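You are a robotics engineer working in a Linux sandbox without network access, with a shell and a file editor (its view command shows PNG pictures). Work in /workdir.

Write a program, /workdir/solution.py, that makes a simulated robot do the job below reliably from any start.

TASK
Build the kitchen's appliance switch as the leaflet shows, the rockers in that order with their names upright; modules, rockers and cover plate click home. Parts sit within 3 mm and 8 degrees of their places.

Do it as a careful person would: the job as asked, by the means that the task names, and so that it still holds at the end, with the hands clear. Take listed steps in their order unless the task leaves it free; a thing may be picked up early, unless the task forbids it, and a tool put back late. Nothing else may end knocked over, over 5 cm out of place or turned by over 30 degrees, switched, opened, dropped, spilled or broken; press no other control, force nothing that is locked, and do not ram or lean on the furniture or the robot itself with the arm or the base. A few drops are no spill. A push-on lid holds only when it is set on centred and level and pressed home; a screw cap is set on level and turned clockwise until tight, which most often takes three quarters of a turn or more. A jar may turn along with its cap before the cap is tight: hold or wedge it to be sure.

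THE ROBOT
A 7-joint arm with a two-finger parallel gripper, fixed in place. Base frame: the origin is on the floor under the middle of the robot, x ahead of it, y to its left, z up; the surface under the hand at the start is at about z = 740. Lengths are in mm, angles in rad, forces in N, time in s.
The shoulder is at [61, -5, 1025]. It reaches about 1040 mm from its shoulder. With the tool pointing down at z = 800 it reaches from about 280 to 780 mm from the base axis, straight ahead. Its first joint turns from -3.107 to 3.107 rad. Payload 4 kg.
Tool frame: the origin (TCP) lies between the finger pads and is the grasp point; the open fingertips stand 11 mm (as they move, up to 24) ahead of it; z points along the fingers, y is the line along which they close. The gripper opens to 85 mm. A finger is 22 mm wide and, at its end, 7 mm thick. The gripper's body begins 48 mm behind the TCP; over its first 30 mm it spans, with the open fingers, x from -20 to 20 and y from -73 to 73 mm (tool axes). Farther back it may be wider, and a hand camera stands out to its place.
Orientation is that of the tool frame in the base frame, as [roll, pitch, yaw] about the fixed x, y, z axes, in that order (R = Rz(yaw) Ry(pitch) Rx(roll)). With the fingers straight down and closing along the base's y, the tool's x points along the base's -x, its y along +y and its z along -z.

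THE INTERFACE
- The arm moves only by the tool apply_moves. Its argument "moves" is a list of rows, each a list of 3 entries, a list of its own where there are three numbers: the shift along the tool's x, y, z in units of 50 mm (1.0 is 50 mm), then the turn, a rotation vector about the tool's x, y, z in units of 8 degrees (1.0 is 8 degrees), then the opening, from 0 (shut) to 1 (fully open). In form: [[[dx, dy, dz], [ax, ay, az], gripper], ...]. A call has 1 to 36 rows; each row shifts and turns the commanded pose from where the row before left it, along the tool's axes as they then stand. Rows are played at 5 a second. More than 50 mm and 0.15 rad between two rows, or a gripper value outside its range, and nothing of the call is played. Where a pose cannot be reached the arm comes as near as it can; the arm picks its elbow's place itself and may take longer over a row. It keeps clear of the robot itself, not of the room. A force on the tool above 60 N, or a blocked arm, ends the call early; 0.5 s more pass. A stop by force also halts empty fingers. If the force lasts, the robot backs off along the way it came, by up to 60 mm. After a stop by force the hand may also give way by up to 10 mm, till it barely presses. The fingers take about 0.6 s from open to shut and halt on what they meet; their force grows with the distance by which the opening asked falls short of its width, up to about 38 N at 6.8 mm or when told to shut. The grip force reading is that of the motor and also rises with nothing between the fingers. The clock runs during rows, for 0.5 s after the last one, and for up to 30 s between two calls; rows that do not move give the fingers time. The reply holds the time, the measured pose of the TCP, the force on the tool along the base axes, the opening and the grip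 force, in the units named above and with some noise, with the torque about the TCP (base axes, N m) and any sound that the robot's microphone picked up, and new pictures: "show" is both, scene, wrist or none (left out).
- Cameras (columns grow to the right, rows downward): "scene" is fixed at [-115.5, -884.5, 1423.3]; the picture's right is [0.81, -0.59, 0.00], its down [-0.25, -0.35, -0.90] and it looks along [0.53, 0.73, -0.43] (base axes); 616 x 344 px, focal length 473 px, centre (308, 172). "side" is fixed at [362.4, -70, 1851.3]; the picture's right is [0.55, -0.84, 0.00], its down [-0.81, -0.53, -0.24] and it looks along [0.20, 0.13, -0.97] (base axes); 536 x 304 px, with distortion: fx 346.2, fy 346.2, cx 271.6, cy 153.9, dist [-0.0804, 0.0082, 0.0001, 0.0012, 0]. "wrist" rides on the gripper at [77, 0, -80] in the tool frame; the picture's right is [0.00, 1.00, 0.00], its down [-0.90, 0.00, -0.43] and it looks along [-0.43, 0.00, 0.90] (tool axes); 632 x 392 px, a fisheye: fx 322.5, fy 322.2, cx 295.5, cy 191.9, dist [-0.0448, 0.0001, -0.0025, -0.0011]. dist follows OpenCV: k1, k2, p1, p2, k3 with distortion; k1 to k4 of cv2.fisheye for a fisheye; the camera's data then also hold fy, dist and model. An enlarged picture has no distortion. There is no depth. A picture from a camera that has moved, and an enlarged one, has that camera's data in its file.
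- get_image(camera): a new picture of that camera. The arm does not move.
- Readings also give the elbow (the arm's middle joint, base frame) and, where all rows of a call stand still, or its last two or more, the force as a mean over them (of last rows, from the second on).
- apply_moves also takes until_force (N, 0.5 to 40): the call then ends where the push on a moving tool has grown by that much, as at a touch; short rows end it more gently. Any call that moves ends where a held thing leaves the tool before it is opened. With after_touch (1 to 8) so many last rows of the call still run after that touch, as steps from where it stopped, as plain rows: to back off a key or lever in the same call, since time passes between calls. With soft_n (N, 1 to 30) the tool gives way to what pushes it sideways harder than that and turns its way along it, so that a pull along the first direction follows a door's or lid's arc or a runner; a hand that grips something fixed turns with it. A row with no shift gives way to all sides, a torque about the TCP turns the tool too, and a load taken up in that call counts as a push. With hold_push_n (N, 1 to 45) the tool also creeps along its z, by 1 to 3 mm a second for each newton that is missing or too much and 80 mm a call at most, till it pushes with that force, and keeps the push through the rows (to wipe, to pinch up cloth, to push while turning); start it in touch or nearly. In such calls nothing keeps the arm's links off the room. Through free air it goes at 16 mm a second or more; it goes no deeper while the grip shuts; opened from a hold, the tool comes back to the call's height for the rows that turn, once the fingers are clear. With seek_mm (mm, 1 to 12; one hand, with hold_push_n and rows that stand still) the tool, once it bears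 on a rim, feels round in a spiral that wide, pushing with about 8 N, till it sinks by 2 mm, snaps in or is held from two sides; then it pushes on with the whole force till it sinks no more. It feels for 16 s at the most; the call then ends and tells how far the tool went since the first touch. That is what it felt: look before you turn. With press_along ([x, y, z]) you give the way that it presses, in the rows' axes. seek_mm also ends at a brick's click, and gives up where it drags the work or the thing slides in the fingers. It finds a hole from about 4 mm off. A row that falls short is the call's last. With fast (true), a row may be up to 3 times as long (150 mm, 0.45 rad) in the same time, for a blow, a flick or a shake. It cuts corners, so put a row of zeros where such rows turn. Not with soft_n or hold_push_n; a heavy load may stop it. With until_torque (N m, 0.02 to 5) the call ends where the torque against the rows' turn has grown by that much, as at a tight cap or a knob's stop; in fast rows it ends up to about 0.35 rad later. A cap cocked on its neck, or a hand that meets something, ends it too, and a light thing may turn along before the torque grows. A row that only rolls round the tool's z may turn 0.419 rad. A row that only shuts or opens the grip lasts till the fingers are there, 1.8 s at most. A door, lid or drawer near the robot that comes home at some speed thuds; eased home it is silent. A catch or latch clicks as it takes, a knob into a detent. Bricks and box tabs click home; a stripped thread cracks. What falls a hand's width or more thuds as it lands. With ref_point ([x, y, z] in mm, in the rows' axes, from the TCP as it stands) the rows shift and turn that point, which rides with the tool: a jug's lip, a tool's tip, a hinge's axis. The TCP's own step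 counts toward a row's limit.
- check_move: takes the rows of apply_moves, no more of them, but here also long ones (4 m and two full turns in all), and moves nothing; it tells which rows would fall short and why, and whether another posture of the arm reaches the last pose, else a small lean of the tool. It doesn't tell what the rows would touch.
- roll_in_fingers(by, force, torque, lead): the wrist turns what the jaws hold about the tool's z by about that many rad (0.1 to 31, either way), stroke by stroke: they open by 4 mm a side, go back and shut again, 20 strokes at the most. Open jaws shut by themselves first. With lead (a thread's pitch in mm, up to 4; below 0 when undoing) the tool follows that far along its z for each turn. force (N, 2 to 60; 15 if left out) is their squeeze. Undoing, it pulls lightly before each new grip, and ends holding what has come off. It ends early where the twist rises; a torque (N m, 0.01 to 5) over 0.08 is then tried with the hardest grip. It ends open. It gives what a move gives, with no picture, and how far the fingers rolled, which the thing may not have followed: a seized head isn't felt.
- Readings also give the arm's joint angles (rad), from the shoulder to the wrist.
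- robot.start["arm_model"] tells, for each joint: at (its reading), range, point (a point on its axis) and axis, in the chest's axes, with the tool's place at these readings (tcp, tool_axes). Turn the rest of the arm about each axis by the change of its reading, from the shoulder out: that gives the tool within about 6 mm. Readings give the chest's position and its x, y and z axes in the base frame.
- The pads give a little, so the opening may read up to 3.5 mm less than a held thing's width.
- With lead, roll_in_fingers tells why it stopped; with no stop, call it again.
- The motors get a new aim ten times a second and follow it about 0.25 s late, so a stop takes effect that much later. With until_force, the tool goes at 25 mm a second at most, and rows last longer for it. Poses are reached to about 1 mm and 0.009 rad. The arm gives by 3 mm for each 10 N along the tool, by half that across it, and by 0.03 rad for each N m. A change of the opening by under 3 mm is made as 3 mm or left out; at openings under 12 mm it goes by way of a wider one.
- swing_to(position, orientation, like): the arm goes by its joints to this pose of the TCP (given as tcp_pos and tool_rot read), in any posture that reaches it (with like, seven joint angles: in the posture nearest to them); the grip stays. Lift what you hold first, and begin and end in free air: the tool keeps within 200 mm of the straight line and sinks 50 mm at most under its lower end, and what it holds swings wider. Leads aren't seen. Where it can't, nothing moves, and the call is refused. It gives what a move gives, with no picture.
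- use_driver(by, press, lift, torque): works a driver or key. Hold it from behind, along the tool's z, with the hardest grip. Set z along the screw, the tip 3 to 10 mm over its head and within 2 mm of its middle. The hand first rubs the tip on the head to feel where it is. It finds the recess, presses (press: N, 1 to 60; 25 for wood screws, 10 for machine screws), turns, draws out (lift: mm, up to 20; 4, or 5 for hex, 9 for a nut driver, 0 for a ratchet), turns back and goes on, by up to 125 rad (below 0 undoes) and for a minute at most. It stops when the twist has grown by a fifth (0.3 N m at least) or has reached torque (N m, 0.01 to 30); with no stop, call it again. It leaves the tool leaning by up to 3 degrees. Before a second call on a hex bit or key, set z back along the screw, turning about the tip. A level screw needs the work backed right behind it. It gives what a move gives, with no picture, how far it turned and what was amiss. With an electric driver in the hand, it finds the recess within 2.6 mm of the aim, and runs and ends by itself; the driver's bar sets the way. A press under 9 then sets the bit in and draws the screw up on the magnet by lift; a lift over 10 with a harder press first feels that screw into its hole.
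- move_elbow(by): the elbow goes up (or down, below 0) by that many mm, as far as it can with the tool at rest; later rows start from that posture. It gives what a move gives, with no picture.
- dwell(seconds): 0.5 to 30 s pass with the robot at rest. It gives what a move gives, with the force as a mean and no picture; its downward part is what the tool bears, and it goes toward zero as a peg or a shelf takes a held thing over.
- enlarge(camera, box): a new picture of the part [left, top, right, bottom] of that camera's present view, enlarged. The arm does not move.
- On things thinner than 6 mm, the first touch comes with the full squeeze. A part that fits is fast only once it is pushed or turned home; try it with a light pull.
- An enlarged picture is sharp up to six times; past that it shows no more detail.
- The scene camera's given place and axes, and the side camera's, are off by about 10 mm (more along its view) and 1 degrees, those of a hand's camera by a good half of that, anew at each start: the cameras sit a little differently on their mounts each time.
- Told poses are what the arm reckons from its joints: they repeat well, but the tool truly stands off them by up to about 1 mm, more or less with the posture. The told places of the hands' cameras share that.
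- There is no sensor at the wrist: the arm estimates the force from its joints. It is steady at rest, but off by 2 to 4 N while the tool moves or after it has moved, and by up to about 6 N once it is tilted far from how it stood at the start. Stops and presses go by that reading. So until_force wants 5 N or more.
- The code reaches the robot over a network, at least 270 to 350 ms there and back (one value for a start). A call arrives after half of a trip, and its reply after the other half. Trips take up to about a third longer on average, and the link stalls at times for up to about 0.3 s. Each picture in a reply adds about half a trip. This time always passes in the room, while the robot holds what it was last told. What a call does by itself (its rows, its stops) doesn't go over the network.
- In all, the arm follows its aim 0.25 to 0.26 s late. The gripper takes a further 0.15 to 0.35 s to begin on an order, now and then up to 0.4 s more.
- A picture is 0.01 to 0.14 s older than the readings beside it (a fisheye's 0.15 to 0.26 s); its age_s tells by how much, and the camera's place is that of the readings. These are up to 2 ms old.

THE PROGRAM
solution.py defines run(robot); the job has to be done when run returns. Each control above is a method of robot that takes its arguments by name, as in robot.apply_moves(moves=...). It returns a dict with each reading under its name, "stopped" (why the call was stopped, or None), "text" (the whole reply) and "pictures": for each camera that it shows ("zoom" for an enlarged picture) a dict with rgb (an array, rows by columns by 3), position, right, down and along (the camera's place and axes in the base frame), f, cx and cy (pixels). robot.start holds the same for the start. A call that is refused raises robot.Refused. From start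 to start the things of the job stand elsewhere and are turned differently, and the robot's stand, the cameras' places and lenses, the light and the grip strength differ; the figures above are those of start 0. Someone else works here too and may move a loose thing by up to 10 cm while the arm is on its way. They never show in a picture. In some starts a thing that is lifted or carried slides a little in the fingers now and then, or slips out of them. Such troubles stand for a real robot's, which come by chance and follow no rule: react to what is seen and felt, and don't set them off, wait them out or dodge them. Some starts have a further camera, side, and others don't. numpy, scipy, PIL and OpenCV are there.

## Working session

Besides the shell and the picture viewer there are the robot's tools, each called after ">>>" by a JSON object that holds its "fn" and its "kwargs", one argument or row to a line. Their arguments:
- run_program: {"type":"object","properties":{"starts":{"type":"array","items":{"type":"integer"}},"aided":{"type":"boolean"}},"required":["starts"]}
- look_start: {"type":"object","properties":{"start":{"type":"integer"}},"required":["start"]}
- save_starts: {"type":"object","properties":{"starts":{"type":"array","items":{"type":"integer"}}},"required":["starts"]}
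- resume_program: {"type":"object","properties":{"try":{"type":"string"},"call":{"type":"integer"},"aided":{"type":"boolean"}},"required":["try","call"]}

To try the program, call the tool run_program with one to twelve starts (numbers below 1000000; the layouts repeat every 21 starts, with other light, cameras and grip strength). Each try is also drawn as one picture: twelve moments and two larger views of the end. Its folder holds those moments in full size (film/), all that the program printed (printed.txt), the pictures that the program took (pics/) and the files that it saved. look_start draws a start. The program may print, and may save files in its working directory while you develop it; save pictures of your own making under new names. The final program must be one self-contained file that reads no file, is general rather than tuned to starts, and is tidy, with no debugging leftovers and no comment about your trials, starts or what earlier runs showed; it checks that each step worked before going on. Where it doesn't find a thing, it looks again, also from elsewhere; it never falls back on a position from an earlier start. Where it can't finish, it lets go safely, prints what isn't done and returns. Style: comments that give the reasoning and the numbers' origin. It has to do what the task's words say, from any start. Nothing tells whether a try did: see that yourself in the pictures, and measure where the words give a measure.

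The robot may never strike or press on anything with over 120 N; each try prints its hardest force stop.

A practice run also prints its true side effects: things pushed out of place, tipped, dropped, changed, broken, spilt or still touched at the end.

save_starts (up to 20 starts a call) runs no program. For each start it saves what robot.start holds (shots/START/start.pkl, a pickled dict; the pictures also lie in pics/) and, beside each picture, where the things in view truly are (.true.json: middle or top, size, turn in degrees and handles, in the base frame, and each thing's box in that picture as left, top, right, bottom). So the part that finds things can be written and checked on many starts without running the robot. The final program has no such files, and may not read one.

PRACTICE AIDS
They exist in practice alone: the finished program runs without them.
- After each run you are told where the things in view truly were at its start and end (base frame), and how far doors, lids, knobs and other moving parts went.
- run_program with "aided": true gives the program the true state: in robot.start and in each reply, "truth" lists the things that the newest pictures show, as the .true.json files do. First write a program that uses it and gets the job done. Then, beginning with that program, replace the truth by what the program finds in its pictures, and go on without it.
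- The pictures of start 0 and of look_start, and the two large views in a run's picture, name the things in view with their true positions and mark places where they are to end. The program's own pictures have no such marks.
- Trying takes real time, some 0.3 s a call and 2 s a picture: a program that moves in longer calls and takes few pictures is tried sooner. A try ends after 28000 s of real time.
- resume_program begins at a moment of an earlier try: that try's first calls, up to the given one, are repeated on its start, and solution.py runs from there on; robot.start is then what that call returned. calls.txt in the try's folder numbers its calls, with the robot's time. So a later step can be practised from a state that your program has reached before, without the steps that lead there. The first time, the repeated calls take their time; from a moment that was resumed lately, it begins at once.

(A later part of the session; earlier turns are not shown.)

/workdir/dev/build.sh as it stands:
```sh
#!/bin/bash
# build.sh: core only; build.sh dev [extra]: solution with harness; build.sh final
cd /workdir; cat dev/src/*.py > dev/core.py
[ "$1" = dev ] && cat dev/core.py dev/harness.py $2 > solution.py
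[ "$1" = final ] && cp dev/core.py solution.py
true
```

```bash
cd /workdir; grep -n -B14 -A6 "did not close" runs/025_start204/dev.txt | cut -c1-220; echo ------; grep -n -B14 -A6 "did not close" runs/025_start203/dev.txt | cut -c1-220; dev/build.sh dev
```

```text
360-[313  564.5]     apply_moves 2  tcp [506.7, 172.9, 891.8] F [1.2, 2.3, 0.8] gap 0.0 34.7   q 
361-[314  564.5] scan 8 -> 8 0.19
362-[315  568.6]     apply_moves 13  tcp [551.8, 162.8, 1046.7] F [0.7, 0.6, 0.7] gap 84.7 0.0   q [-0.16, 0.28, -0.62, 1.68, 0.28, 0.81, -0.23]
363-[317  568.6] tilted module [484.0, 216.0, 755.0] None 0.69 7.57
364-[317  568.6] recognise ['module', 'rocker'] [484.0, 216.0] -> module [489.2, 213.0, 767.1, 0.1, -0.1, 116.7] None 10.37
365-[317  568.6] scan 8 -> 9 10.55
366-[318  568.6] > take ['module']
367-[319  583.8]     apply_moves 12  tcp [488.7, 212.8, 850.9] F [1.9, 2.3, -0.8] gap 56.0 0.1   q [0.36, 0.63, -0.16, 1.67, 0.13, 0.86, -1.68]
368-[320  583.8] scan 9 -> 9 0.2
369-[321  583.8] track module True moved [0.42, -0.0, -0.66] [-0.0, 0.3, 0.0] 0.86 0.48
370-[322  586.6]     apply_moves 2  tcp [488.7, 213.5, 834.9] F [1.1, 1.2, 0.2] gap 56.0 0.1   q 
371-[323  589.2]     apply_moves 9 {'until_force': 8} tcp [489.1, 212.8, 790.0] F [1.6, 2.4, 2.0] gap 56.0 0.1   q [0.36, 0.73, -0.16, 1.72, 0.17, 0.7, -1.71]
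372-[324  591.0]     apply_moves 1  tcp [489.0, 212.8, 790.1] F [1.7, 2.4, 2.1] gap 0.0 35.5   q 
373-[325  592.7]     apply_moves 1  tcp [489.0, 212.8, 790.1] F [1.7, 2.4, 2.3] gap 56.0 0.0   q 
374:[325  592.7] PRINT Trying again: the fingers did not close on the module.
375-[325  592.7] > recover []
376-[326  594.1]     apply_moves 3  tcp [488.9, 213.0, 850.6] F [1.5, 1.0, -0.1] gap 56.0 0.1   q 
377-[327  594.1] scan 9 -> 8 0.21
378-[328  598.0]     apply_moves 12  tcp [552.6, 162.8, 1046.9] F [2.7, 0.8, 0.7] gap 84.7 0.1   q [-0.16, 0.28, -0.61, 1.68, 0.26, 0.81, -0.22]
379-[329  598.0] scan 8 -> 8 0.19
380-[331  598.0] tilted module [485.0, 302.0, 780.0] [477.0, 308.1, 763.1, -0.8, 0.5, 90.1] 0.72 5.96
------
132-[115  236.0]     apply_moves 3  tcp [599.5, 20.2, 885.5] F [-2.1, -0.6, -1.9] gap 0.0 34.2   q 
133-[116  237.5]     apply_moves 3  tcp [599.4, 20.0, 885.0] F [-2.1, -0.7, -1.6] gap 0.0 33.4   q 
134-[116  237.5] > mount ['module']
135-[117  241.2]     apply_moves 14  tcp [549.8, 61.8, 1048.4] F [-1.2, -1.6, -0.6] gap 85.1 0.2   q [-0.15, 0.18, -0.32, 1.76, 0.1, 0.78, -0.08]
136-[118  241.2] scan 12 -> 12 0.22
137-[119  241.2] relocation module ('cost', np.float64(1.24), 'w', 42.0, 'lean', 26) 0.28
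138-[119  241.2] > take ['module']
139-[120  246.3]     apply_moves 9  tcp [550.7, -205.5, 827.5] F [-0.4, 0.9, -0.8] gap 56.4 0.0   q [-0.36, 1.06, -0.14, 0.92, 0.28, 1.59, 0.32]
140-[121  246.3] scan 12 -> 12 0.24
141-[122  246.3] track module True moved [-0.32, -0.22, -2.89] [0.1, 0.0, -0.1] 0.84 0.42
142-[123  249.3]     apply_moves 2  tcp [547.5, -205.1, 812.1] F [-0.6, 0.4, -0.5] gap 56.4 0.0   q 
143-[124  252.7]     apply_moves 9 {'until_force': 8} tcp [546.7, -206.5, 766.8] F [-1.8, 0.1, -1.1] gap 56.4 0.0   q [-0.35, 1.13, -0.13, 0.98, 0.28, 1.47, 0.29]
144-[125  254.2]     apply_moves 1  tcp [546.8, -206.3, 766.9] F [-1.8, -0.1, -0.9] gap 0.0 32.3   q 
145-[126  255.9]     apply_moves 1  tcp [547.0, -206.2, 767.2] F [-1.9, -0.2, -0.8] gap 56.8 0.1   q 
146:[126  255.9] PRINT Trying again: the fingers did not close on the module.
147-[126  255.9] > recover []
148-[127  257.4]     apply_moves 3  tcp [547.2, -206.0, 826.9] F [-1.5, 0.2, -2.2] gap 56.8 0.1   q 
149-[129  257.4] recognise ['module', 'rocker'] [505.0, -150.0] -> module [517.4, -151.9, 752.6, 1.5, 86.7, 12.3] 0.72 2.88
150-[129  257.4] scan 12 -> 12 3.12
151-[129  257.4] relocation module ('cost', np.float64(1.08), 'w', 42.0, 'lean', 35) 0.33
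152-[129  257.4] > take ['module']
```

>>> {"fn": "run_program", "kwargs": {
  "starts": [212,213,214,215,216,217,218,219,220]
}}

```text
start 212: the program ran to its end; ended at 899 s after 500 calls; force stops 0; side effects: none; picture: runs/026_start212/film.png
truly, at the start (base frame, mm): grid frame middle [95.0, -584.0, 744.0], turned 40.0 degrees; switch module middle [557.0, -602.0, 752.0], turned 28.0 degrees; switch module middle [416.0, -641.0, 752.0], turned 24.0 degrees; switch module middle [355.0, -576.0, 752.0], turned 40.0 degrees; switch module middle [535.0, -695.0, 752.0], turned 126.0 degrees; switch module middle [373.0, -510.0, 752.0], turned 21.0 degrees; red hob rocker middle [634.0, -137.0, 746.0], turned 173.0 degrees; orange oven rocker middle [457.0, -355.0, 746.0], turned -37.0 degrees; blue fridge rocker middle [613.0, -277.0, 746.0], turned 112.0 degrees; green washer rocker middle [696.0, -31.0, 746.0], turned 132.0 degrees; yellow hood rocker middle [646.0, -333.0, 746.0], turned 152.0 degrees; steel cover plate middle [753.0, -450.0, 750.0], turned 129.0 degrees; appliance switch leaflet middle [309.0, -294.0, 873.0], turned 48.0 degrees
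truly, at the end (base frame, mm): grid frame middle [545.0, -446.0, 796.0], turned 45.0 degrees; switch module middle [580.0, -411.0, 794.0], turned 45.0 degrees; switch module middle [545.0, -446.0, 794.0], turned 45.0 degrees; switch module middle [527.0, -464.0, 794.0], turned 45.0 degrees; switch module middle [562.0, -428.0, 794.0], turned -135.0 degrees; switch module middle [509.0, -481.0, 794.0], turned 45.0 degrees; red hob rocker middle [509.0, -481.0, 815.0], turned 45.0 degrees; orange oven rocker middle [527.0, -464.0, 815.0], turned 45.0 degrees; blue fridge rocker middle [545.0, -446.0, 815.0], turned 45.0 degrees; green washer rocker middle [562.0, -428.0, 815.0], turned 45.0 degrees; yellow hood rocker middle [580.0, -411.0, 815.0], turned 45.0 degrees; steel cover plate middle [544.0, -446.0, 802.0], turned 45.0 degrees; appliance switch leaflet middle [309.0, -294.0, 873.0], turned 48.0 degrees
[500 898s] The switch is built.
calls 500 t 898.5 cpu 94

start 213: the program ran to its end; ended at 1133 s after 620 calls; force stops 0; side effects: none; picture: runs/026_start213/film.png
truly, at the start (base frame, mm): grid frame middle [465.0, 97.0, 744.0], turned -97.0 degrees; switch module middle [750.0, 482.0, 752.0], turned 137.0 degrees; switch module middle [694.0, 213.0, 752.0], turned -152.0 degrees; switch module middle [779.0, 147.0, 752.0], turned 166.0 degrees; switch module middle [607.0, 266.0, 752.0], turned 18.0 degrees; switch module middle [748.0, 14.0, 752.0], turned -157.0 degrees; red hob rocker middle [781.0, -204.0, 746.0], turned 124.0 degrees; orange oven rocker middle [693.0, -330.0, 746.0], turned -106.0 degrees; blue fridge rocker middle [732.0, -114.0, 746.0], turned -88.0 degrees; green washer rocker middle [636.0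, -180.0, 746.0], turned 115.0 degrees; yellow hood rocker middle [498.0, -95.0, 746.0], turned 49.0 degrees; steel cover plate middle [476.0, -210.0, 750.0], turned -5.0 degrees
truly, at the end (base frame, mm): grid frame middle [650.0, 30.0, 796.0], turned -90.0 degrees; switch module middle [650.0, -20.0, 794.0], turned 90.0 degrees; switch module middle [650.0, 80.0, 794.0], turned -90.0 degrees; switch module middle [650.0, 5.0, 794.0], turned 90.0 degrees; switch module middle [650.0, 30.0, 794.0], turned -90.0 degrees; switch module middle [650.0, 55.0, 794.0], turned -90.0 degrees; red hob rocker middle [650.0, 80.0, 815.0], turned -89.0 degrees; orange oven rocker middle [650.0, 55.0, 815.0], turned -90.0 degrees; blue fridge rocker middle [650.0, 30.0, 815.0], turned -90.0 degrees; green washer rocker middle [650.0, 5.0, 815.0], turned -90.0 degrees; yellow hood rocker middle [650.0, -20.0, 815.0], turned -90.0 degrees; steel cover plate middle [650.0, 30.0, 802.0], turned 90.0 degrees; appliance switch leaflet middle [925.0, 89.0, 873.0], turned -88.0 degrees
[81 170s] Trying again: the arm did not get there (stopped in row 1: the held thing left the tool; the commanded pose is now the measured one).
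[141 276s] Trying again: the arm did not get there (stopped in row 1: the held thing left the tool; the commanded pose is now the measured one).
[207 391s] Trying again: the module is no longer where it was.
[231 432s] Trying again: the module slipped out.
[582 1058s] Trying again: the arm did not get there (stopped in row 5: the held thing left the tool; the commanded pose is now the measured one).
[620 1132s] The switch is built.
calls 620 t 1131.8 cpu 132

start 214: the program ran to its end; ended at 1022 s after 566 calls; force stops 0; side effects: none; picture: runs/026_start214/film.png
truly, at the start (base frame, mm): grid frame middle [536.0, 223.0, 744.0], turned 12.0 degrees; switch module middle [746.0, 156.0, 752.0], turned 172.0 degrees; switch module middle [518.0, 320.0, 752.0], turned 11.0 degrees; switch module middle [506.0, 488.0, 752.0], turned 103.0 degrees; switch module middle [731.0, 351.0, 752.0], turned 74.0 degrees; switch module middle [619.0, 406.0, 752.0], turned 130.0 degrees; red hob rocker middle [759.0, 82.0, 746.0], turned -88.0 degrees; orange oven rocker middle [670.0, -110.0, 746.0], turned -139.0 degrees; blue fridge rocker middle [863.0, -296.0, 746.0], turned 86.0 degrees; green washer rocker middle [791.0, -152.0, 746.0], turned -52.0 degrees; yellow hood rocker middle [751.0, -5.0, 746.0], turned -153.0 degrees; steel cover plate middle [440.0, 58.0, 750.0], turned 18.0 degrees
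truly, at the end (base frame, mm): grid frame middle [650.0, 80.0, 796.0], turned -90.0 degrees; switch module middle [650.0, 130.0, 794.0], turned 90.0 degrees; switch module middle [650.0, 105.0, 794.0], turned 90.0 degrees; switch module middle [650.0, 30.0, 794.0], turned 90.0 degrees; switch module middle [650.0, 80.0, 794.0], turned 90.0 degrees; switch module middle [650.0, 55.0, 794.0], turned 90.0 degrees; red hob rocker middle [650.0, 130.0, 815.0], turned -90.0 degrees; orange oven rocker middle [650.0, 105.0, 815.0], turned -89.0 degrees; blue fridge rocker middle [650.0, 80.0, 815.0], turned -90.0 degrees; green washer rocker middle [650.0, 55.0, 815.0], turned -90.0 degrees; yellow hood rocker middle [650.0, 30.0, 815.0], turned -90.0 degrees; steel cover plate middle [650.0, 80.0, 802.0], turned 90.0 degrees; appliance switch leaflet middle [938.0, 103.0, 873.0], turned -92.0 degrees
[155 296s] Trying again: the arm did not get there (stopped in row 4: the held thing left the tool; the commanded pose is now the measured one).
[244 455s] Trying again: the arm did not get there (stopped in row 8: the held thing left the tool; the commanded pose is now the measured one).
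[344 632s] Trying again: the arm did not get there (stopped in row 6: the held thing left the tool; the commanded pose is now the measured one).
[530 955s] Trying again: the arm did not get there (stopped in row 1: the held thing left the tool; the commanded pose is now the measured one).
[566 1022s] The switch is built.
calls 566 t 1021.6 cpu 116

start 215: the program ran to its end; ended at 825 s after 448 calls; force stops 0; side effects: none; picture: runs/026_start215/film.png
truly, at the start (base frame, mm): grid frame middle [502.0, 234.0, 744.0], turned -137.0 degrees; switch module middle [516.0, 359.0, 752.0], turned 90.0 degrees; switch module middle [451.0, 78.0, 752.0], turned -121.0 degrees; switch module middle [822.0, 353.0, 752.0], turned -26.0 degrees; switch module middle [735.0, 127.0, 752.0], turned 45.0 degrees; switch module middle [684.0, 384.0, 752.0], turned -88.0 degrees; red hob rocker middle [679.0, -83.0, 746.0], turned -149.0 degrees; orange oven rocker middle [688.0, -160.0, 746.0], turned -87.0 degrees; blue fridge rocker middle [712.0, -286.0, 746.0], turned 152.0 degrees; green washer rocker middle [705.0, 44.0, 746.0], turned 148.0 degrees; yellow hood rocker middle [592.0, -158.0, 746.0], turned -180.0 degrees; steel cover plate middle [413.0, -106.0, 750.0], turned 99.0 degrees; appliance switch leaflet middle [889.0, -34.0, 873.0], turned -90.0 degrees
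truly, at the end (base frame, mm): grid frame middle [600.0, 29.0, 796.0], turned -90.0 degrees; switch module middle [600.0, 29.0, 794.0], turned 90.0 degrees; switch module middle [600.0, 79.0, 794.0], turned 90.0 degrees; switch module middle [600.0, -21.0, 794.0], turned -90.0 degrees; switch module middle [600.0, 54.0, 794.0], turned 90.0 degrees; switch module middle [600.0, 4.0, 794.0], turned -90.0 degrees; red hob rocker middle [600.0, 79.0, 815.0], turned -90.0 degrees; orange oven rocker middle [600.0, 54.0, 815.0], turned -90.0 degrees; blue fridge rocker middle [600.0, 29.0, 815.0], turned -90.0 degrees; green washer rocker middle [600.0, 4.0, 815.0], turned -90.0 degrees; yellow hood rocker middle [600.0, -21.0, 815.0], turned -90.0 degrees; steel cover plate middle [600.0, 30.0, 802.0], turned 90.0 degrees; appliance switch leaflet middle [889.0, -34.0, 873.0], turned -90.0 degrees
[448 824s] The switch is built.
calls 448 t 824.2 cpu 79

start 216: the program ran to its end; ended at 906 s after 498 calls; force stops 0; side effects: none; picture: runs/026_start216/film.png
truly, at the start (base frame, mm): grid frame middle [485.0, 187.0, 744.0], turned 177.0 degrees; switch module middle [627.0, 425.0, 752.0], turned 172.0 degrees; switch module middle [943.0, 410.0, 752.0], turned 90.0 degrees; switch module middle [746.0, 226.0, 752.0], turned 163.0 degrees; switch module middle [562.0, 463.0, 752.0], turned 3.0 degrees; switch module middle [659.0, 362.0, 752.0], turned 85.0 degrees; red hob rocker middle [767.0, 97.0, 746.0], turned -92.0 degrees; orange oven rocker middle [490.0, 104.0, 746.0], turned 161.0 degrees; blue fridge rocker middle [945.0, -190.0, 746.0], turned 164.0 degrees; green washer rocker middle [767.0, -165.0, 746.0], turned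 -164.0 degrees; yellow hood rocker middle [733.0, -39.0, 746.0], turned -30.0 degrees; steel cover plate middle [603.0, -257.0, 750.0], turned -94.0 degrees
truly, at the end (base frame, mm): grid frame middle [650.0, 80.0, 796.0], turned 90.0 degrees; switch module middle [650.0, 80.0, 794.0], turned 90.0 degrees; switch module middle [650.0, 30.0, 794.0], turned 90.0 degrees; switch module middle [650.0, 130.0, 794.0], turned 90.0 degrees; switch module middle [650.0, 55.0, 794.0], turned -90.0 degrees; switch module middle [650.0, 105.0, 794.0], turned 90.0 degrees; red hob rocker middle [650.0, 130.0, 815.0], turned -90.0 degrees; orange oven rocker middle [650.0, 105.0, 815.0], turned -90.0 degrees; blue fridge rocker middle [650.0, 80.0, 815.0], turned -90.0 degrees; green washer rocker middle [650.0, 55.0, 815.0], turned -90.0 degrees; yellow hood rocker middle [650.0, 30.0, 815.0], turned -90.0 degrees; steel cover plate middle [650.0, 80.0, 802.0], turned -90.0 degrees; appliance switch leaflet middle [919.0, 70.0, 873.0], turned -89.0 degrees
[423 774s] Trying again: the arm did not get there (stopped in row 5: the held thing left the tool; the commanded pose is now the measured one).
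[498 906s] The switch is built.
calls 498 t 905.7 cpu 98

start 217: the program ran to its end; ended at 993 s after 579 calls; force stops 0; side effects: none; picture: runs/026_start217/film.png
truly, at the start (base frame, mm): grid frame middle [609.0, 347.0, 744.0], turned 162.0 degrees; switch module middle [422.0, 497.0, 752.0], turned -180.0 degrees; switch module middle [699.0, 201.0, 752.0], turned 104.0 degrees; switch module middle [802.0, 468.0, 752.0], turned 121.0 degrees; switch module middle [602.0, 498.0, 752.0], turned -170.0 degrees; switch module middle [689.0, 108.0, 752.0], turned -140.0 degrees; red hob rocker middle [618.0, -105.0, 746.0], turned 73.0 degrees; orange oven rocker middle [695.0, -350.0, 746.0], turned 7.0 degrees; blue fridge rocker middle [639.0, -55.0, 746.0], turned -75.0 degrees; green washer rocker middle [613.0, -295.0, 746.0], turned 20.0 degrees; yellow hood rocker middle [503.0, -255.0, 746.0], turned 31.0 degrees; steel cover plate middle [424.0, -77.0, 750.0], turned -117.0 degrees
truly, at the end (base frame, mm): grid frame middle [601.0, 80.0, 796.0], turned 90.0 degrees; switch module middle [600.0, 30.0, 794.0], turned 90.0 degrees; switch module middle [601.0, 130.0, 794.0], turned 90.0 degrees; switch module middle [601.0, 80.0, 794.0], turned 90.0 degrees; switch module middle [601.0, 55.0, 794.0], turned -90.0 degrees; switch module middle [601.0, 105.0, 794.0], turned -90.0 degrees; red hob rocker middle [601.0, 130.0, 815.0], turned -90.0 degrees; orange oven rocker middle [601.0, 105.0, 815.0], turned -90.0 degrees; blue fridge rocker middle [601.0, 80.0, 815.0], turned -90.0 degrees; green washer rocker middle [601.0, 55.0, 815.0], turned -90.0 degrees; yellow hood rocker middle [600.0, 30.0, 815.0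], turned -90.0 degrees; steel cover plate middle [600.0, 80.0, 802.0], turned -90.0 degrees; appliance switch leaflet middle [862.0, 115.0, 873.0], turned -90.0 degrees
[211 375s] Trying again: the arm did not get there (stopped in row 5: the held thing left the tool; the commanded pose is now the measured one).
[307 529s] Trying again: the arm did not get there (out of reach).
[439 757s] Trying again: the arm did not get there (stopped in row 3: the held thing left the tool; the commanded pose is now the measured one).
[579 992s] The switch is built.
calls 579 t 992.0 cpu 106

start 218: the program ran to its end; ended at 867 s after 490 calls; force stops 0; side effects: none; picture: runs/026_start218/film.png
truly, at the start (base frame, mm): grid frame middle [499.0, -534.0, 744.0], turned 161.0 degrees; switch module middle [503.0, -211.0, 752.0], turned -43.0 degrees; switch module middle [709.0, -293.0, 752.0], turned 161.0 degrees; switch module middle [639.0, -320.0, 752.0], turned 81.0 degrees; switch module middle [637.0, -391.0, 752.0], turned -84.0 degrees; switch module middle [541.0, -318.0, 752.0], turned 97.0 degrees; red hob rocker middle [472.0, 107.0, 746.0], turned 172.0 degrees; orange oven rocker middle [638.0, 26.0, 746.0], turned -169.0 degrees; blue fridge rocker middle [502.0, -23.0, 746.0], turned -56.0 degrees; green washer rocker middle [702.0, 219.0, 746.0], turned 61.0 degrees; yellow hood rocker middle [709.0, -46.0, 746.0], turned 141.0 degrees; steel cover plate middle [776.0, 92.0, 750.0], turned -47.0 degrees; appliance switch leaflet middle [316.0, -130.0, 873.0], turned 90.0 degrees
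truly, at the end (base frame, mm): grid frame middle [601.0, -129.0, 796.0], turned -90.0 degrees; switch module middle [601.0, -79.0, 794.0], turned -90.0 degrees; switch module middle [601.0, -154.0, 794.0], turned 90.0 degrees; switch module middle [601.0, -179.0, 794.0], turned 90.0 degrees; switch module middle [601.0, -104.0, 794.0], turned -90.0 degrees; switch module middle [601.0, -129.0, 794.0], turned 90.0 degrees; red hob rocker middle [601.0, -179.0, 815.0], turned 90.0 degrees; orange oven rocker middle [601.0, -154.0, 815.0], turned 90.0 degrees; blue fridge rocker middle [601.0, -129.0, 815.0], turned 90.0 degrees; green washer rocker middle [601.0, -104.0, 815.0], turned 90.0 degrees; yellow hood rocker middle [601.0, -79.0, 815.0], turned 90.0 degrees; steel cover plate middle [600.0, -130.0, 802.0], turned -90.0 degrees; appliance switch leaflet middle [316.0, -130.0, 873.0], turned 90.0 degrees
[490 866s] The switch is built.
calls 490 t 866.0 cpu 101

start 219: the program ran to its end; ended at 872 s after 484 calls; force stops 0; side effects: none; picture: runs/026_start219/film.png
truly, at the start (base frame, mm): grid frame middle [431.0, 471.0, 744.0], turned 36.0 degrees; switch module middle [706.0, 594.0, 752.0], turned 108.0 degrees; switch module middle [599.0, 402.0, 752.0], turned 75.0 degrees; switch module middle [658.0, 292.0, 752.0], turned -25.0 degrees; switch module middle [332.0, 211.0, 752.0], turned -76.0 degrees; switch module middle [606.0, 503.0, 752.0], turned -101.0 degrees; red hob rocker middle [706.0, -10.0, 746.0], turned 155.0 degrees; orange oven rocker middle [558.0, -92.0, 746.0], turned 140.0 degrees; blue fridge rocker middle [690.0, -207.0, 746.0], turned -106.0 degrees; green washer rocker middle [467.0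, 63.0, 746.0], turned -29.0 degrees; yellow hood rocker middle [732.0, 141.0, 746.0], turned -149.0 degrees; steel cover plate middle [628.0, -233.0, 750.0], turned 90.0 degrees
truly, at the end (base frame, mm): grid frame middle [600.0, 130.0, 796.0], turned -90.0 degrees; switch module middle [600.0, 80.0, 794.0], turned 90.0 degrees; switch module middle [600.0, 155.0, 794.0], turned 90.0 degrees; switch module middle [600.0, 180.0, 794.0], turned -90.0 degrees; switch module middle [600.0, 130.0, 794.0], turned -90.0 degrees; switch module middle [600.0, 105.0, 794.0], turned -90.0 degrees; red hob rocker middle [600.0, 180.0, 815.0], turned -90.0 degrees; orange oven rocker middle [600.0, 155.0, 815.0], turned -90.0 degrees; blue fridge rocker middle [600.0, 130.0, 815.0], turned -90.0 degrees; green washer rocker middle [600.0, 105.0, 815.0], turned -90.0 degrees; yellow hood rocker middle [600.0, 80.0, 815.0], turned -90.0 degrees; steel cover plate middle [600.0, 130.0, 802.0], turned 90.0 degrees; appliance switch leaflet middle [880.0, 111.0, 873.0], turned -92.0 degrees
[240 441s] Trying again: the arm did not get there (stopped in row 1: the held thing left the tool; the commanded pose is now the measured one).
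[484 871s] The switch is built.
calls 484 t 870.9 cpu 96

start 220: the program ran to its end; ended at 919 s after 509 calls; force stops 0; side effects: none; picture: runs/026_start220/film.png
truly, at the start (base frame, mm): grid frame middle [488.0, 97.0, 744.0], turned 26.0 degrees; switch module middle [681.0, 150.0, 752.0], turned 12.0 degrees; switch module middle [753.0, 189.0, 752.0], turned -72.0 degrees; switch module middle [682.0, 271.0, 752.0], turned 114.0 degrees; switch module middle [812.0, 323.0, 752.0], turned 48.0 degrees; switch module middle [770.0, 92.0, 752.0], turned -66.0 degrees; red hob rocker middle [616.0, -189.0, 746.0], turned -137.0 degrees; orange oven rocker middle [724.0, -205.0, 746.0], turned -105.0 degrees; blue fridge rocker middle [739.0, -131.0, 746.0], turned 153.0 degrees; green washer rocker middle [488.0, -65.0, 746.0], turned -56.0 degrees; yellow hood rocker middle [370.0, -168.0, 746.0], turned 141.0 degrees; steel cover plate middle [786.0, -382.0, 750.0], turned -171.0 degrees; appliance switch leaflet middle [935.0, 1.0, 873.0], turned -87.0 degrees
truly, at the end (base frame, mm): grid frame middle [650.0, -20.0, 796.0], turned 90.0 degrees; switch module middle [650.0, 5.0, 794.0], turned 90.0 degrees; switch module middle [650.0, -20.0, 794.0], turned -90.0 degrees; switch module middle [650.0, -45.0, 794.0], turned 90.0 degrees; switch module middle [650.0, -70.0, 794.0], turned 90.0 degrees; switch module middle [650.0, 30.0, 794.0], turned -90.0 degrees; red hob rocker middle [650.0, 30.0, 815.0], turned -90.0 degrees; orange oven rocker middle [650.0, 5.0, 815.0], turned -90.0 degrees; blue fridge rocker middle [650.0, -20.0, 815.0], turned -90.0 degrees; green washer rocker middle [650.0, -45.0, 815.0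], turned -90.0 degrees; yellow hood rocker middle [650.0, -70.0, 815.0], turned -90.0 degrees; steel cover plate middle [650.0, -20.0, 802.0], turned -90.0 degrees; appliance switch leaflet middle [935.0, 1.0, 873.0], turned -87.0 degrees
[58 140s] Trying again: the fingers did not close on the frame.
[63 144s] Trying again: the frame is no longer where it was.
[509 918s] The switch is built.
calls 509 t 918.5 cpu 110
```

```bash
cd /workdir; grep -n -B10 -A8 "out of reach" runs/026_start217/dev.txt | cut -c1-230; echo ------; grep -n -B10 -A22 "did not close" runs/026_start220/dev.txt | cut -c1-220
```

```text
345-[299  517.6]     apply_moves 2  tcp [436.0, 148.8, 822.9] F [-0.2, -0.4, -0.6] gap 37.5 0.1   q 
346-[300  520.5]     apply_moves 10 {'until_force': 8} tcp [436.8, 148.7, 778.1] F [0.2, -0.2, -0.8] gap 37.5 0.1   q [0.34, 0.64, -0.06, 1.99, 0.07, 0.51, 0.77]
347-[301  522.0]     apply_moves 1  tcp [437.0, 148.8, 778.4] F [0.3, -0.2, -0.6] gap 24.0 51.0   q 
348-[302  523.0]     apply_moves 1  tcp [436.1, 148.5, 803.6] F [-0.3, -0.1, -1.4] gap 24.0 51.3   q 
349-[302  523.0] > park []
350-[303  523.0] track module True moved [0.55, 0.08, -0.91] [0.4, 1.1, 0.1] 0.81 0.38
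351-[304  525.6]     apply_moves 4  tcp [479.8, 227.7, 803.4] F [-0.7, 1.3, 0.1] gap 24.0 50.2   q 
352-[305  525.6] track module False moved [0.54, 0.41, -0.67] [-0.1, 0.0, 0.1] 0.55 0.92
353-[306  528.0]     apply_moves 1  tcp [480.6, 227.8, 803.3] F [-5.7, -3.1, 23.8] gap 24.0 51.0   q 
354-[307  529.4]     apply_moves 3  tcp [480.7, 227.9, 803.2] F [-5.5, -3.0, 23.5] gap 24.0 51.0   q 
355:[307  529.4] PRINT Trying again: the arm did not get there (out of reach).
356-[307  529.4] > recover []
357-[308  530.7]     apply_moves 2  tcp [479.8, 228.2, 820.6] F [-0.8, -0.5, -0.9] gap 24.0 50.6   q 
358-[309  532.2]     apply_moves 3  tcp [479.8, 228.3, 820.6] F [-0.6, -0.6, -1.0] gap 24.0 51.0   q 
359-[309  532.2] > park []
360-[310  532.2] track module False moved [0.55, 0.18, -0.39] [-0.1, -0.0, 0.1] 0.47 0.9
361-[311  535.5]     apply_moves 4  tcp [483.8, 228.9, 803.4] F [-0.3, 0.7, -0.9] gap 24.0 51.3   q 
362-[312  535.5] track module False moved [0.42, 0.12, -0.2] [-0.1, -0.1, 0.1] 0.48 0.94
363-[313  537.9]     apply_moves 1  tcp [484.2, 229.4, 803.3] F [-7.4, -3.1, 24.5] gap 24.0 50.9   q 
------
55-[ 49  126.5]     apply_moves 6  tcp [599.1, -18.7, 1048.4] F [0.1, 1.8, 1.1] gap 84.8 0.2   q 
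56-[ 50  126.5] scan 14 -> 14 0.22
57-[ 51  126.5] > take ['frame']
58-[ 52  130.1]     apply_moves 8  tcp [488.8, 97.5, 822.1] F [-0.4, -0.1, -0.7] gap 64.0 0.0   q [0.12, 0.61, -0.15, 1.83, 0.13, 0.71, 0.12]
59-[ 53  130.1] scan 14 -> 14 0.23
60-[ 54  130.1] track frame True moved [0.14, -0.33, 1.45] [-0.1, 0.3, -0.0] 0.79 0.46
61-[ 55  133.8]     apply_moves 2  tcp [488.3, 97.5, 809.3] F [-0.8, -0.2, -0.1] gap 64.0 0.0   q 
62-[ 56  136.6]     apply_moves 10 {'until_force': 8} tcp [488.0, 97.9, 765.6] F [-1.4, -0.4, 4.6] gap 64.0 0.5   q [0.13, 0.72, -0.13, 1.88, 0.15, 0.55, 0.1]
63-[ 57  138.4]     apply_moves 1  tcp [490.5, 98.6, 771.7] F [-1.6, -0.7, 15.2] gap 0.0 40.0   q 
64-[ 58  140.4]     apply_moves 1  tcp [490.6, 98.6, 771.5] F [-1.6, -0.8, -0.6] gap 64.0 0.0   q 
65:[ 58  140.4] PRINT Trying again: the fingers did not close on the frame.
66-[ 58  140.4] > recover []
67-[ 59  142.0]     apply_moves 3  tcp [487.3, 97.6, 824.0] F [-0.5, -1.7, -0.2] gap 64.0 0.1   q 
68-[ 60  142.0] scan 14 -> 14 0.25
69-[ 60  142.0] > take ['frame']
70-[ 61  143.8]     apply_moves 1  tcp [487.3, 97.7, 823.8] F [-0.5, -1.7, -0.2] gap 64.0 0.0   q 
71-[ 62  143.8] scan 14 -> 14 0.24
72-[ 63  143.8] track frame False moved [0.0, 0.0, 0.0] [0.0, 0.0, 0.0] 0.15 1.13
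73-[ 63  143.8] PRINT Trying again: the frame is no longer where it was.
74-[ 63  143.8] > recover []
75-[ 64  147.6]     apply_moves 3  tcp [487.7, 97.8, 883.7] F [-2.0, -0.6, -0.5] gap 64.0 0.0   q 
76-[ 65  147.6] scan 13 -> 13 0.21
77-[ 66  150.7]     apply_moves 7  tcp [598.3, -18.5, 1048.6] F [-1.4, 0.4, 0.2] gap 85.2 0.0   q [-0.07, 0.27, -0.04, 1.63, 0.02, 0.81, -0.01]
78-[ 67  150.7] scan 13 -> 13 0.2
79-[ 69  150.7] tilted frame [586.0, 166.0, 780.0] None 0.96 6.6
80-[ 69  150.7] fallen 0
81-[ 69  150.7] > survey []
82-[ 70  160.8]     apply_moves 4  tcp [682.3, 0.2, 1125.8] F [-1.9, 2.4, 0.6] gap 0.0 37.4   q 
83-[ 71  160.8] scan 13 -> 13 0.19
84-[ 72  164.7]     apply_moves 12  tcp [499.8, 441.9, 1126.6] F [-2.2, 0.1, 0.3] gap 0.0 37.9   q [0.63, 0.46, -0.28, 1.12, 0.17, 1.15, -0.1]
85-[ 73  164.7] scan 13 -> 13 0.18
86-[ 74  170.9]     apply_moves 23  tcp [498.2, -441.1, 1125.7] F [-0.6, 1.6, 1.2] gap 0.0 37.7   q [-0.66, 0.44, 0.23, 1.14, -0.14, 1.14, 0.09]
87-[ 75  172.3]     apply_moves 3  tcp [498.7, -440.6, 1125.8] F [-1.0, 1.5, 0.6] gap 0.0 37.8   q 
```

View /workdir/runs/026_start213/film.png

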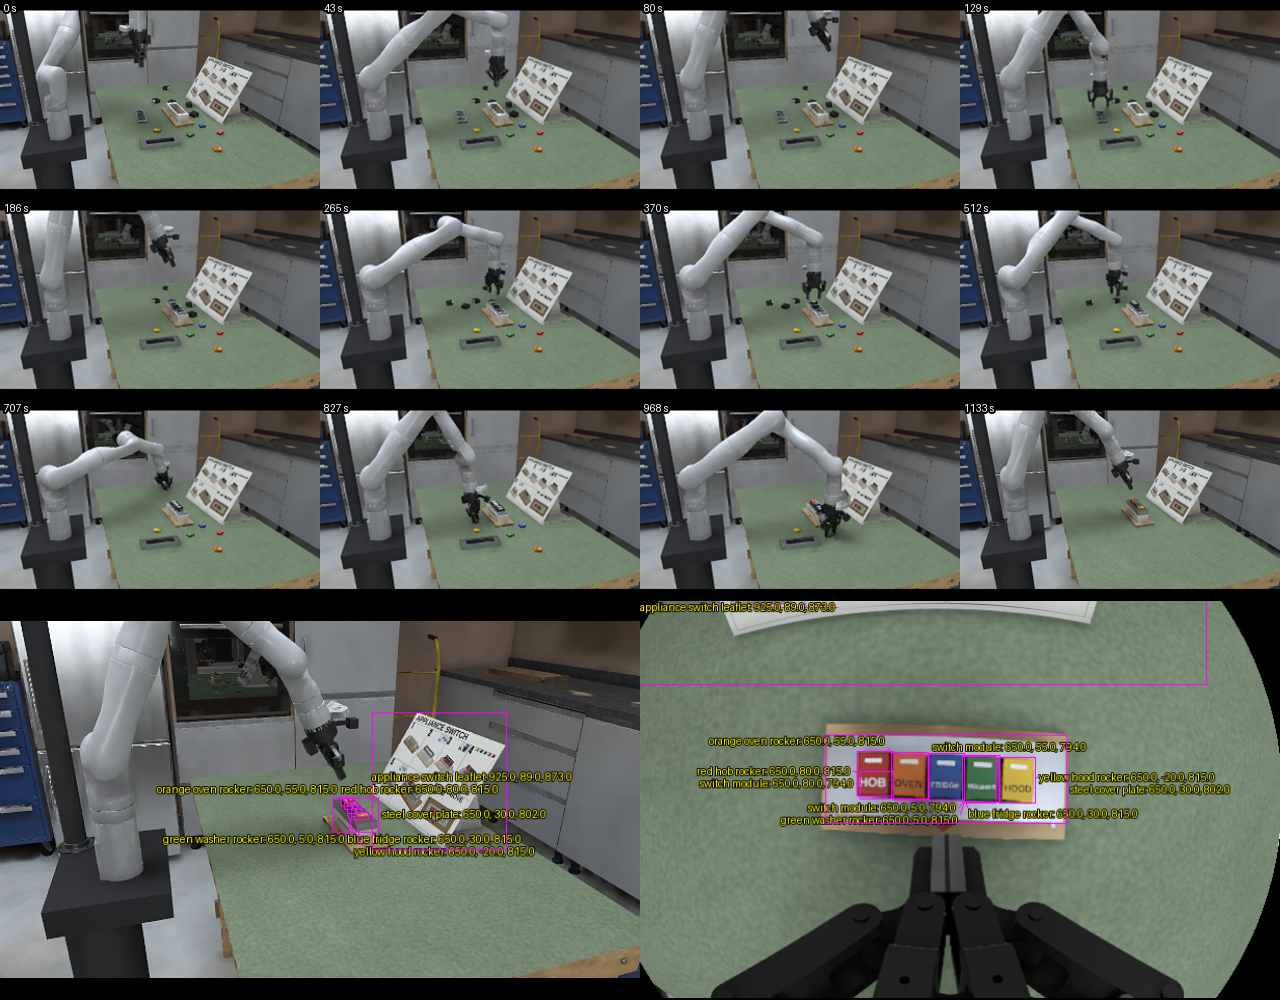

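```bash
cd /workdir; sed -n 322,400p runs/026_start217/dev.txt | cut -c1-200; ls runs/026_start217/pics | sed -n 1,5p
```

```text
[279  488.4] > take ['module']
[280  492.6]     apply_moves 9  tcp [463.4, 213.5, 836.9] F [0.0, -0.4, -0.3] gap 38.5 0.0   q [0.08, 0.71, -0.64, 1.75, 0.55, 0.87, 0.08]
[281  494.9]     move_elbow 0 {'by': 200} tcp [463.8, 213.5, 837.3] F [-0.2, -0.1, -1.1] gap 38.5 0.1   q 
[282  494.9] scan 10 -> 10 0.22
[283  494.9] track module True moved [0.68, 0.73, 0.04] [0.4, 0.2, -0.2] 0.85 0.48
[284  497.7]     apply_moves 2  tcp [464.2, 213.4, 822.7] F [-0.2, 0.9, -0.5] gap 38.5 0.1   q 
[285  500.4]     apply_moves 10 {'until_force': 8} tcp [464.1, 213.2, 777.9] F [-0.9, 0.1, 0.0] gap 38.5 0.0   q [0.47, 0.71, -0.02, 1.81, 0.02, 0.62, 0.55]
[286  501.8]     apply_moves 1  tcp [464.1, 213.1, 778.1] F [-0.8, -0.1, 0.2] gap 24.0 50.8   q 
[287  503.0]     apply_moves 2  tcp [464.0, 213.3, 803.2] F [-0.8, -0.8, -0.6] gap 24.0 50.7   q 
[287  503.0] > park []
[288  503.0] track module True moved [0.52, 1.21, -0.97] [0.5, 1.2, 0.4] 0.84 0.41
[289  505.6]     apply_moves 3  tcp [435.9, 148.1, 803.2] F [0.4, 0.2, -0.6] gap 24.0 51.0   q 
[290  505.6] track module True moved [0.29, 0.41, -1.02] [-0.0, -0.1, 0.0] 0.85 0.36
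[291  507.4]     apply_moves 1  tcp [435.7, 148.7, 789.2] F [0.0, 0.5, -0.7] gap 24.0 50.9   q 
[292  509.2]     apply_moves 5 {'until_force': 6} tcp [436.2, 148.6, 778.2] F [-0.2, 0.7, 4.2] gap 24.0 50.8   q 
[293  511.0]     apply_moves 1  tcp [436.0, 148.5, 778.2] F [0.1, 0.4, -0.4] gap 37.5 0.2   q 
[294  512.4]     apply_moves 3  tcp [436.2, 147.8, 835.8] F [0.0, 0.0, -1.0] gap 37.5 0.0   q 
[295  512.4] track module True moved [0.79, 0.01, 0.4] [0.1, -0.5, -0.0] 0.85 0.49
[295  512.4] relocation module ('cost', np.float64(0.53), 'w', 24.0, 'lean', 0) 0.39
[295  512.4] > take ['module']
[296  514.8]     apply_moves 2  tcp [437.5, 148.1, 839.0] F [-0.1, 0.1, -1.2] gap 37.5 0.1   q 
[297  514.8] scan 10 -> 10 0.22
[298  514.8] track module True moved [-0.2, -0.38, -0.49] [-0.0, 0.1, 0.0] 0.89 0.51
[299  517.6]     apply_moves 2  tcp [436.0, 148.8, 822.9] F [-0.2, -0.4, -0.6] gap 37.5 0.1   q 
[300  520.5]     apply_moves 10 {'until_force': 8} tcp [436.8, 148.7, 778.1] F [0.2, -0.2, -0.8] gap 37.5 0.1   q [0.34, 0.64, -0.06, 1.99, 0.07, 0.51, 0.77]
[301  522.0]     apply_moves 1  tcp [437.0, 148.8, 778.4] F [0.3, -0.2, -0.6] gap 24.0 51.0   q 
[302  523.0]     apply_moves 1  tcp [436.1, 148.5, 803.6] F [-0.3, -0.1, -1.4] gap 24.0 51.3   q 
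[302  523.0] > park []
[303  523.0] track module True moved [0.55, 0.08, -0.91] [0.4, 1.1, 0.1] 0.81 0.38
[304  525.6]     apply_moves 4  tcp [479.8, 227.7, 803.4] F [-0.7, 1.3, 0.1] gap 24.0 50.2   q 
[305  525.6] track module False moved [0.54, 0.41, -0.67] [-0.1, 0.0, 0.1] 0.55 0.92
[306  528.0]     apply_moves 1  tcp [480.6, 227.8, 803.3] F [-5.7, -3.1, 23.8] gap 24.0 51.0   q 
[307  529.4]     apply_moves 3  tcp [480.7, 227.9, 803.2] F [-5.5, -3.0, 23.5] gap 24.0 51.0   q 
[307  529.4] PRINT Trying again: the arm did not get there (out of reach).
[307  529.4] > recover []
[308  530.7]     apply_moves 2  tcp [479.8, 228.2, 820.6] F [-0.8, -0.5, -0.9] gap 24.0 50.6   q 
[309  532.2]     apply_moves 3  tcp [479.8, 228.3, 820.6] F [-0.6, -0.6, -1.0] gap 24.0 51.0   q 
[309  532.2] > park []
[310  532.2] track module False moved [0.55, 0.18, -0.39] [-0.1, -0.0, 0.1] 0.47 0.9
[311  535.5]     apply_moves 4  tcp [483.8, 228.9, 803.4] F [-0.3, 0.7, -0.9] gap 24.0 51.3   q 
[312  535.5] track module False moved [0.42, 0.12, -0.2] [-0.1, -0.1, 0.1] 0.48 0.94
[313  537.9]     apply_moves 1  tcp [484.2, 229.4, 803.3] F [-7.4, -3.1, 24.5] gap 24.0 50.9   q 
[314  539.3]     apply_moves 3  tcp [484.6, 229.6, 803.1] F [-6.7, -3.0, 24.1] gap 24.0 50.6   q 
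[315  540.5]     apply_moves 2  tcp [484.0, 229.3, 820.5] F [-0.1, 0.4, -1.0] gap 24.0 50.4   q 
[316  542.0]     apply_moves 3  tcp [484.2, 229.3, 820.3] F [-0.3, 0.4, -1.2] gap 24.0 51.5   q 
[316  542.0] > put_down []
[317  544.0]     apply_moves 17 {'until_force': 8} tcp [484.5, 229.1, 803.3] F [0.1, 0.3, 0.0] gap 24.0 50.9  stopped in row 6: the force on the tool changed by as much as was asked; the commanded pos
[318  545.4]     apply_moves 1  tcp [484.5, 229.2, 803.3] F [0.1, 0.3, -0.6] gap 37.5 0.1   q 
[319  546.8]     apply_moves 3  tcp [483.9, 229.1, 863.1] F [0.6, -0.1, -2.2] gap 37.5 0.0   q 
[321  546.8] recognise ['module', 'rocker'] [488.0, 226.0] -> module [485.8, 226.4, 760.5, -83.5, 0.0, -160.9] 0.8 2.96
[321  546.8] scan 9 -> 10 3.21
[321  546.8] relocation module ('cost', np.float64(1.32), 'w', 24.0, 'lean', 45) 0.29
[321  546.8] > take ['module']
[322  553.4]     apply_moves 7  tcp [488.7, 216.7, 832.9] F [0.5, 0.2, -0.3] gap 37.5 0.1   q [-0.42, 1.0, -0.74, 1.65, -0.21, 0.85, 1.96]
[323  555.6]     move_elbow 0 {'by': 200} tcp [488.6, 217.0, 832.8] F [1.9, -0.4, -1.2] gap 37.5 0.0   q 
[324  555.6] scan 10 -> 10 0.21
[325  555.6] track module True moved [0.04, -0.08, 0.25] [0.6, 0.0, -0.0] 0.8 0.51
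[326  558.4]     apply_moves 2  tcp [488.8, 216.7, 818.1] F [1.2, -0.2, 0.2] gap 37.5 0.1   q 
[327  561.0]     apply_moves 9 {'until_force': 8} tcp [488.7, 216.8, 772.8] F [0.6, -0.5, -0.1] gap 37.5 0.0   q [-0.08, 0.97, -0.16, 1.66, -0.77, 0.95, 2.48]
[328  562.3]     apply_moves 1  tcp [488.8, 216.7, 773.1] F [0.7, -0.5, 0.2] gap 24.0 51.3   q 
[329  563.4]     apply_moves 1  tcp [488.4, 217.1, 797.6] F [1.1, -0.4, -1.4] gap 24.0 51.0   q 
[329  563.4] > park []
[330  563.4] track module True moved [-0.28, -0.4, 0.65] [0.6, -0.0, -0.3] 0.81 0.39
[331  568.2]     apply_moves 15  tcp [469.7, 246.2, 803.4] F [0.5, 0.2, -0.2] gap 24.0 51.0   q [1.53, 0.93, 0.91, 1.99, -0.11, 0.35, 1.81]
[332  571.4]     move_elbow 0 {'by': 200} tcp [469.9, 246.4, 803.1] F [1.5, 1.0, 0.3] gap 24.0 50.9   q 
[333  571.4] track module True moved [-0.12, -0.37, 0.16] [0.0, 0.2, 0.3] 0.79 0.41
[334  573.3]     apply_moves 1  tcp [469.5, 246.2, 789.7] F [0.5, 1.3, 0.0] gap 24.0 50.7   q 
[335  575.4]     apply_moves 5 {'until_force': 6} tcp [469.5, 246.7, 778.9] F [1.3, -0.1, -0.3] gap 24.0 50.7  stopped in row 5: the force on the tool changed by as much as was asked; the commanded po
[336  576.8]     apply_moves 1  tcp [469.5, 246.6, 778.8] F [1.4, -0.4, -0.7] gap 38.5 0.0   q 
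[337  578.2]     apply_moves 3  tcp [470.3, 246.3, 839.1] F [1.7, 1.0, 1.2] gap 38.5 0.2   q 
[338  578.2] track module True moved [-0.69, -1.57, 0.44] [-0.0, 0.1, 0.1] 0.85 0.5
[338  578.2] > take ['module']
[339  582.8]     apply_moves 14  tcp [480.2, 241.7, 851.1] F [1.2, 0.8, -1.3] gap 56.5 0.1   q [0.63, 0.63, 0.17, 1.66, -0.13, 0.87, 0.64]
[340  582.8] scan 10 -> 10 0.24
[341  582.8] track module True moved [0.61, 0.22, -0.8] [0.1, 0.3, -0.1] 0.8 0.44
[342  585.5]     apply_moves 2  tcp [479.4, 240.5, 835.1] F [-0.3, 0.1, -0.8] gap 56.5 0.1   q 
[343  588.1]     apply_moves 9 {'until_force': 8} tcp [479.3, 241.0, 790.3] F [0.4, 0.3, -0.2] gap 56.5 0.1   q [0.61, 0.72, 0.14, 1.72, -0.15, 0.7, 0.66]
[344  590.1]     apply_moves 1  tcp [479.4, 241.0, 790.8] F [0.3, 0.2, -0.2] gap 42.0 50.7   q 
[345  591.2]     apply_moves 1  tcp [479.4, 240.8, 815.6] F [0.2, -0.2, -1.0] gap 42.0 50.7   q 
000_scene.json
000_scene.png
000_side.json
000_side.png
000_wrist.json
```

```bash
cd /workdir; sed -n 236,322p runs/026_start217/dev.txt | grep -v "apply_moves" | cut -c1-200; ls runs/026_start217/pics | tail -n +4 | awk 'NR%20==0' | head -30; cat dev/mont.py; sed -n 295,325p runs/026_start217/calls.txt | cut -c1-150
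```

```text
[210  373.0] > set_in []
[211  374.8] PRINT Trying again: the arm did not get there (stopped in row 5: the held thing left the tool; the commanded pose is now the measured one).
[211  374.8] > recover []
[213  376.0] scan 10 -> 10 0.21
[215  379.4] scan 10 -> 10 0.21
[216  379.4] fallen 0
[216  379.4] relocation module ('cost', np.float64(1.61), 'w', 40.0, 'lean', 35) 0.57
[216  379.4] > take ['module']
[218  387.1] scan 10 -> 10 0.2
[219  387.1] track module True moved [-0.44, -3.55, -0.26] [-0.1, -0.2, 0.0] 0.69 0.46
[223  396.4] > park []
[224  396.4] track module True moved [-1.97, 0.3, 0.36] [0.0, -0.3, 0.3] 0.81 0.18
[226  401.4]     move_elbow 0 {'by': 200} tcp [553.1, 442.0, 792.5] F [0.3, 0.4, 0.0] gap 40.0 51.0   q 
[227  401.4] track module True moved [-0.33, 0.73, 0.36] [-0.0, -0.1, -0.1] 0.84 0.2
[232  407.7] track module True moved [0.37, 0.67, -0.77] [0.2, -0.2, -0.0] 0.84 0.33
[234  411.7] scan 10 -> 10 0.19
[235  411.7] fallen 0
[235  411.7] relocation module ('cost', np.float64(1.24), 'w', 42.0, 'lean', 26) 0.5
[235  411.7] > take ['module']
[237  417.5] scan 10 -> 10 0.19
[238  417.5] track module True moved [-0.67, 0.39, -0.27] [0.1, -0.0, 0.0] 0.85 0.35
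[242  425.8] > park []
[243  425.8] track module True moved [-0.86, 0.49, -0.67] [0.4, 0.3, 0.2] 0.8 0.3
[245  432.9]     move_elbow 0 {'by': 200} tcp [473.3, 331.2, 801.2] F [1.9, 0.6, -0.1] gap 42.0 50.4   q 
[246  432.9] track module True moved [0.42, -0.27, 0.61] [-0.1, 0.2, 0.1] 0.7 0.3
[251  439.4] track module True moved [-0.41, 0.77, -0.87] [0.1, 0.0, -0.1] 0.82 0.35
[253  443.8] scan 10 -> 10 0.19
[254  443.8] fallen 0
[254  443.8] > take ['module']
[257  448.1] recognise ['module', 'rocker'] [465.0, 224.0] -> module [465.8, 217.9, 760.1, 83.0, -0.2, -29.7] 0.77 2.85
[257  448.1] scan 10 -> 11 3.05
[258  448.1] track module True moved [0.02, 0.03, 0.24] [-0.1, -0.4, -0.2] 0.85 0.46
[262  459.6] > set_in []
[264  463.1] track module True moved [-0.04, 0.39, -0.93] [0.0, 0.2, -0.2] 0.81 0.19
[265  463.1] locate [-0.3, 0.2, 0.4, -5.3, -1.4, -0.8] 0.76 351 0.16
[270  473.3] > press ['module']
[276  484.8] > mount ['module']
[278  488.4] scan 10 -> 10 0.2
[279  488.4] relocation module ('cost', np.float64(0.53), 'w', 24.0, 'lean', 0) 0.53
[279  488.4] > take ['module']
020_zoom.json
041_zoom.json
065_zoom.json
096_zoom.json
132_zoom.json
171_zoom.json
212_zoom.json
250_wrist.json
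276_wrist.json
305_zoom.json
341_zoom.json
378_zoom.json
417_zoom.json
455_zoom.json
494_wrist.json
534_zoom.json
571_zoom.json
614_zoom.json
import sys,cv2,numpy as np
def mont(files,out,cols=2,h=None,rot=False):
    ims=[cv2.imread(f) if isinstance(f,str) else f for f in files]
    if rot: ims=[i[::-1,::-1] for i in ims]
    if h: ims=[cv2.resize(i,(int(i.shape[1]*h/i.shape[0]),h),interpolation=cv2.INTER_CUBIC) for i in ims]
    W=max(i.shape[1] for i in ims);H=max(i.shape[0] for i in ims)
    rows=(len(ims)+cols-1)//cols
    M=np.zeros((rows*H,cols*W,3),np.uint8)
    for k,i in enumerate(ims):
        M[k//cols*H:k//cols*H+i.shape[0],k%cols*W:k%cols*W+i.shape[1]]=i
        if isinstance(files[k],str): cv2.putText(M,files[k].split('/')[-1][:-4],(k%cols*W+3,k//cols*H+14),0,0.5,(0,255,255),1)
    cv2.imwrite(out,M)
if __name__=='__main__':
    mont(sys.argv[4:],sys.argv[1],int(sys.argv[2]),abs(int(sys.argv[3])) or None,int(sys.argv[3])<0)
295 512.6 s enlarge
296 514.8 s apply_moves
297 515.1 s get_image
298 515.8 s enlarge
299 517.6 s apply_moves
300 520.5 s apply_moves
301 522.0 s apply_moves
302 523.0 s apply_moves
303 523.4 s enlarge
304 525.6 s apply_moves
305 525.9 s enlarge
306 528.0 s apply_moves
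307 529.4 s apply_moves
308 530.7 s apply_moves
309 532.2 s apply_moves
310 532.5 s enlarge
311 535.5 s apply_moves
312 535.9 s enlarge
313 537.9 s apply_moves
314 539.3 s apply_moves
315 540.5 s apply_moves
316 542.0 s apply_moves
317 544.0 s apply_moves
318 545.4 s apply_moves
319 546.8 s apply_moves
320 547.1 s get_image
321 547.8 s enlarge
322 553.4 s apply_moves
323 555.6 s move_elbow
324 555.9 s get_image
325 556.5 s enlarge
```

```bash
cd /workdir; P=runs/026_start217/pics; python dev/mont.py dev/a.png 4 330 $P/257_zoom.png $P/283_zoom.png $P/290_zoom.png $P/298_zoom.png $P/303_zoom.png $P/305_zoom.png $P/310_zoom.png $P/321_zoom.png
```

```text
[ WARN:0@0.012] global loadsave.cpp:275 findDecoder imread_('runs/026_start217/pics/257_zoom.png'): can't open/read file: check file path/integrity
[ WARN:0@0.012] global loadsave.cpp:275 findDecoder imread_('runs/026_start217/pics/283_zoom.png'): can't open/read file: check file path/integrity
[ WARN:0@0.038] global loadsave.cpp:275 findDecoder imread_('runs/026_start217/pics/303_zoom.png'): can't open/read file: check file path/integrity
[ WARN:0@0.050] global loadsave.cpp:275 findDecoder imread_('runs/026_start217/pics/310_zoom.png'): can't open/read file: check file path/integrity
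Traceback (most recent call last):
  File "/workdir/dev/mont.py", line 14, in <module>
    mont(sys.argv[4:],sys.argv[1],int(sys.argv[2]),abs(int(sys.argv[3])) or None,int(sys.argv[3])<0)
    ~~~~^^^^^^^^^^^^^^^^^^^^^^^^^^^^^^^^^^^^^^^^^^^^^^^^^^^^^^^^^^^^^^^^^^^^^^^^^^^^^^^^^^^^^^^^^^^^
  File "/workdir/dev/mont.py", line 5, in mont
    if h: ims=[cv2.resize(i,(int(i.shape[1]*h/i.shape[0]),h),interpolation=cv2.INTER_CUBIC) for i in ims]
                                 ^^^^^^^
AttributeError: 'NoneType' object has no attribute 'shape'
```

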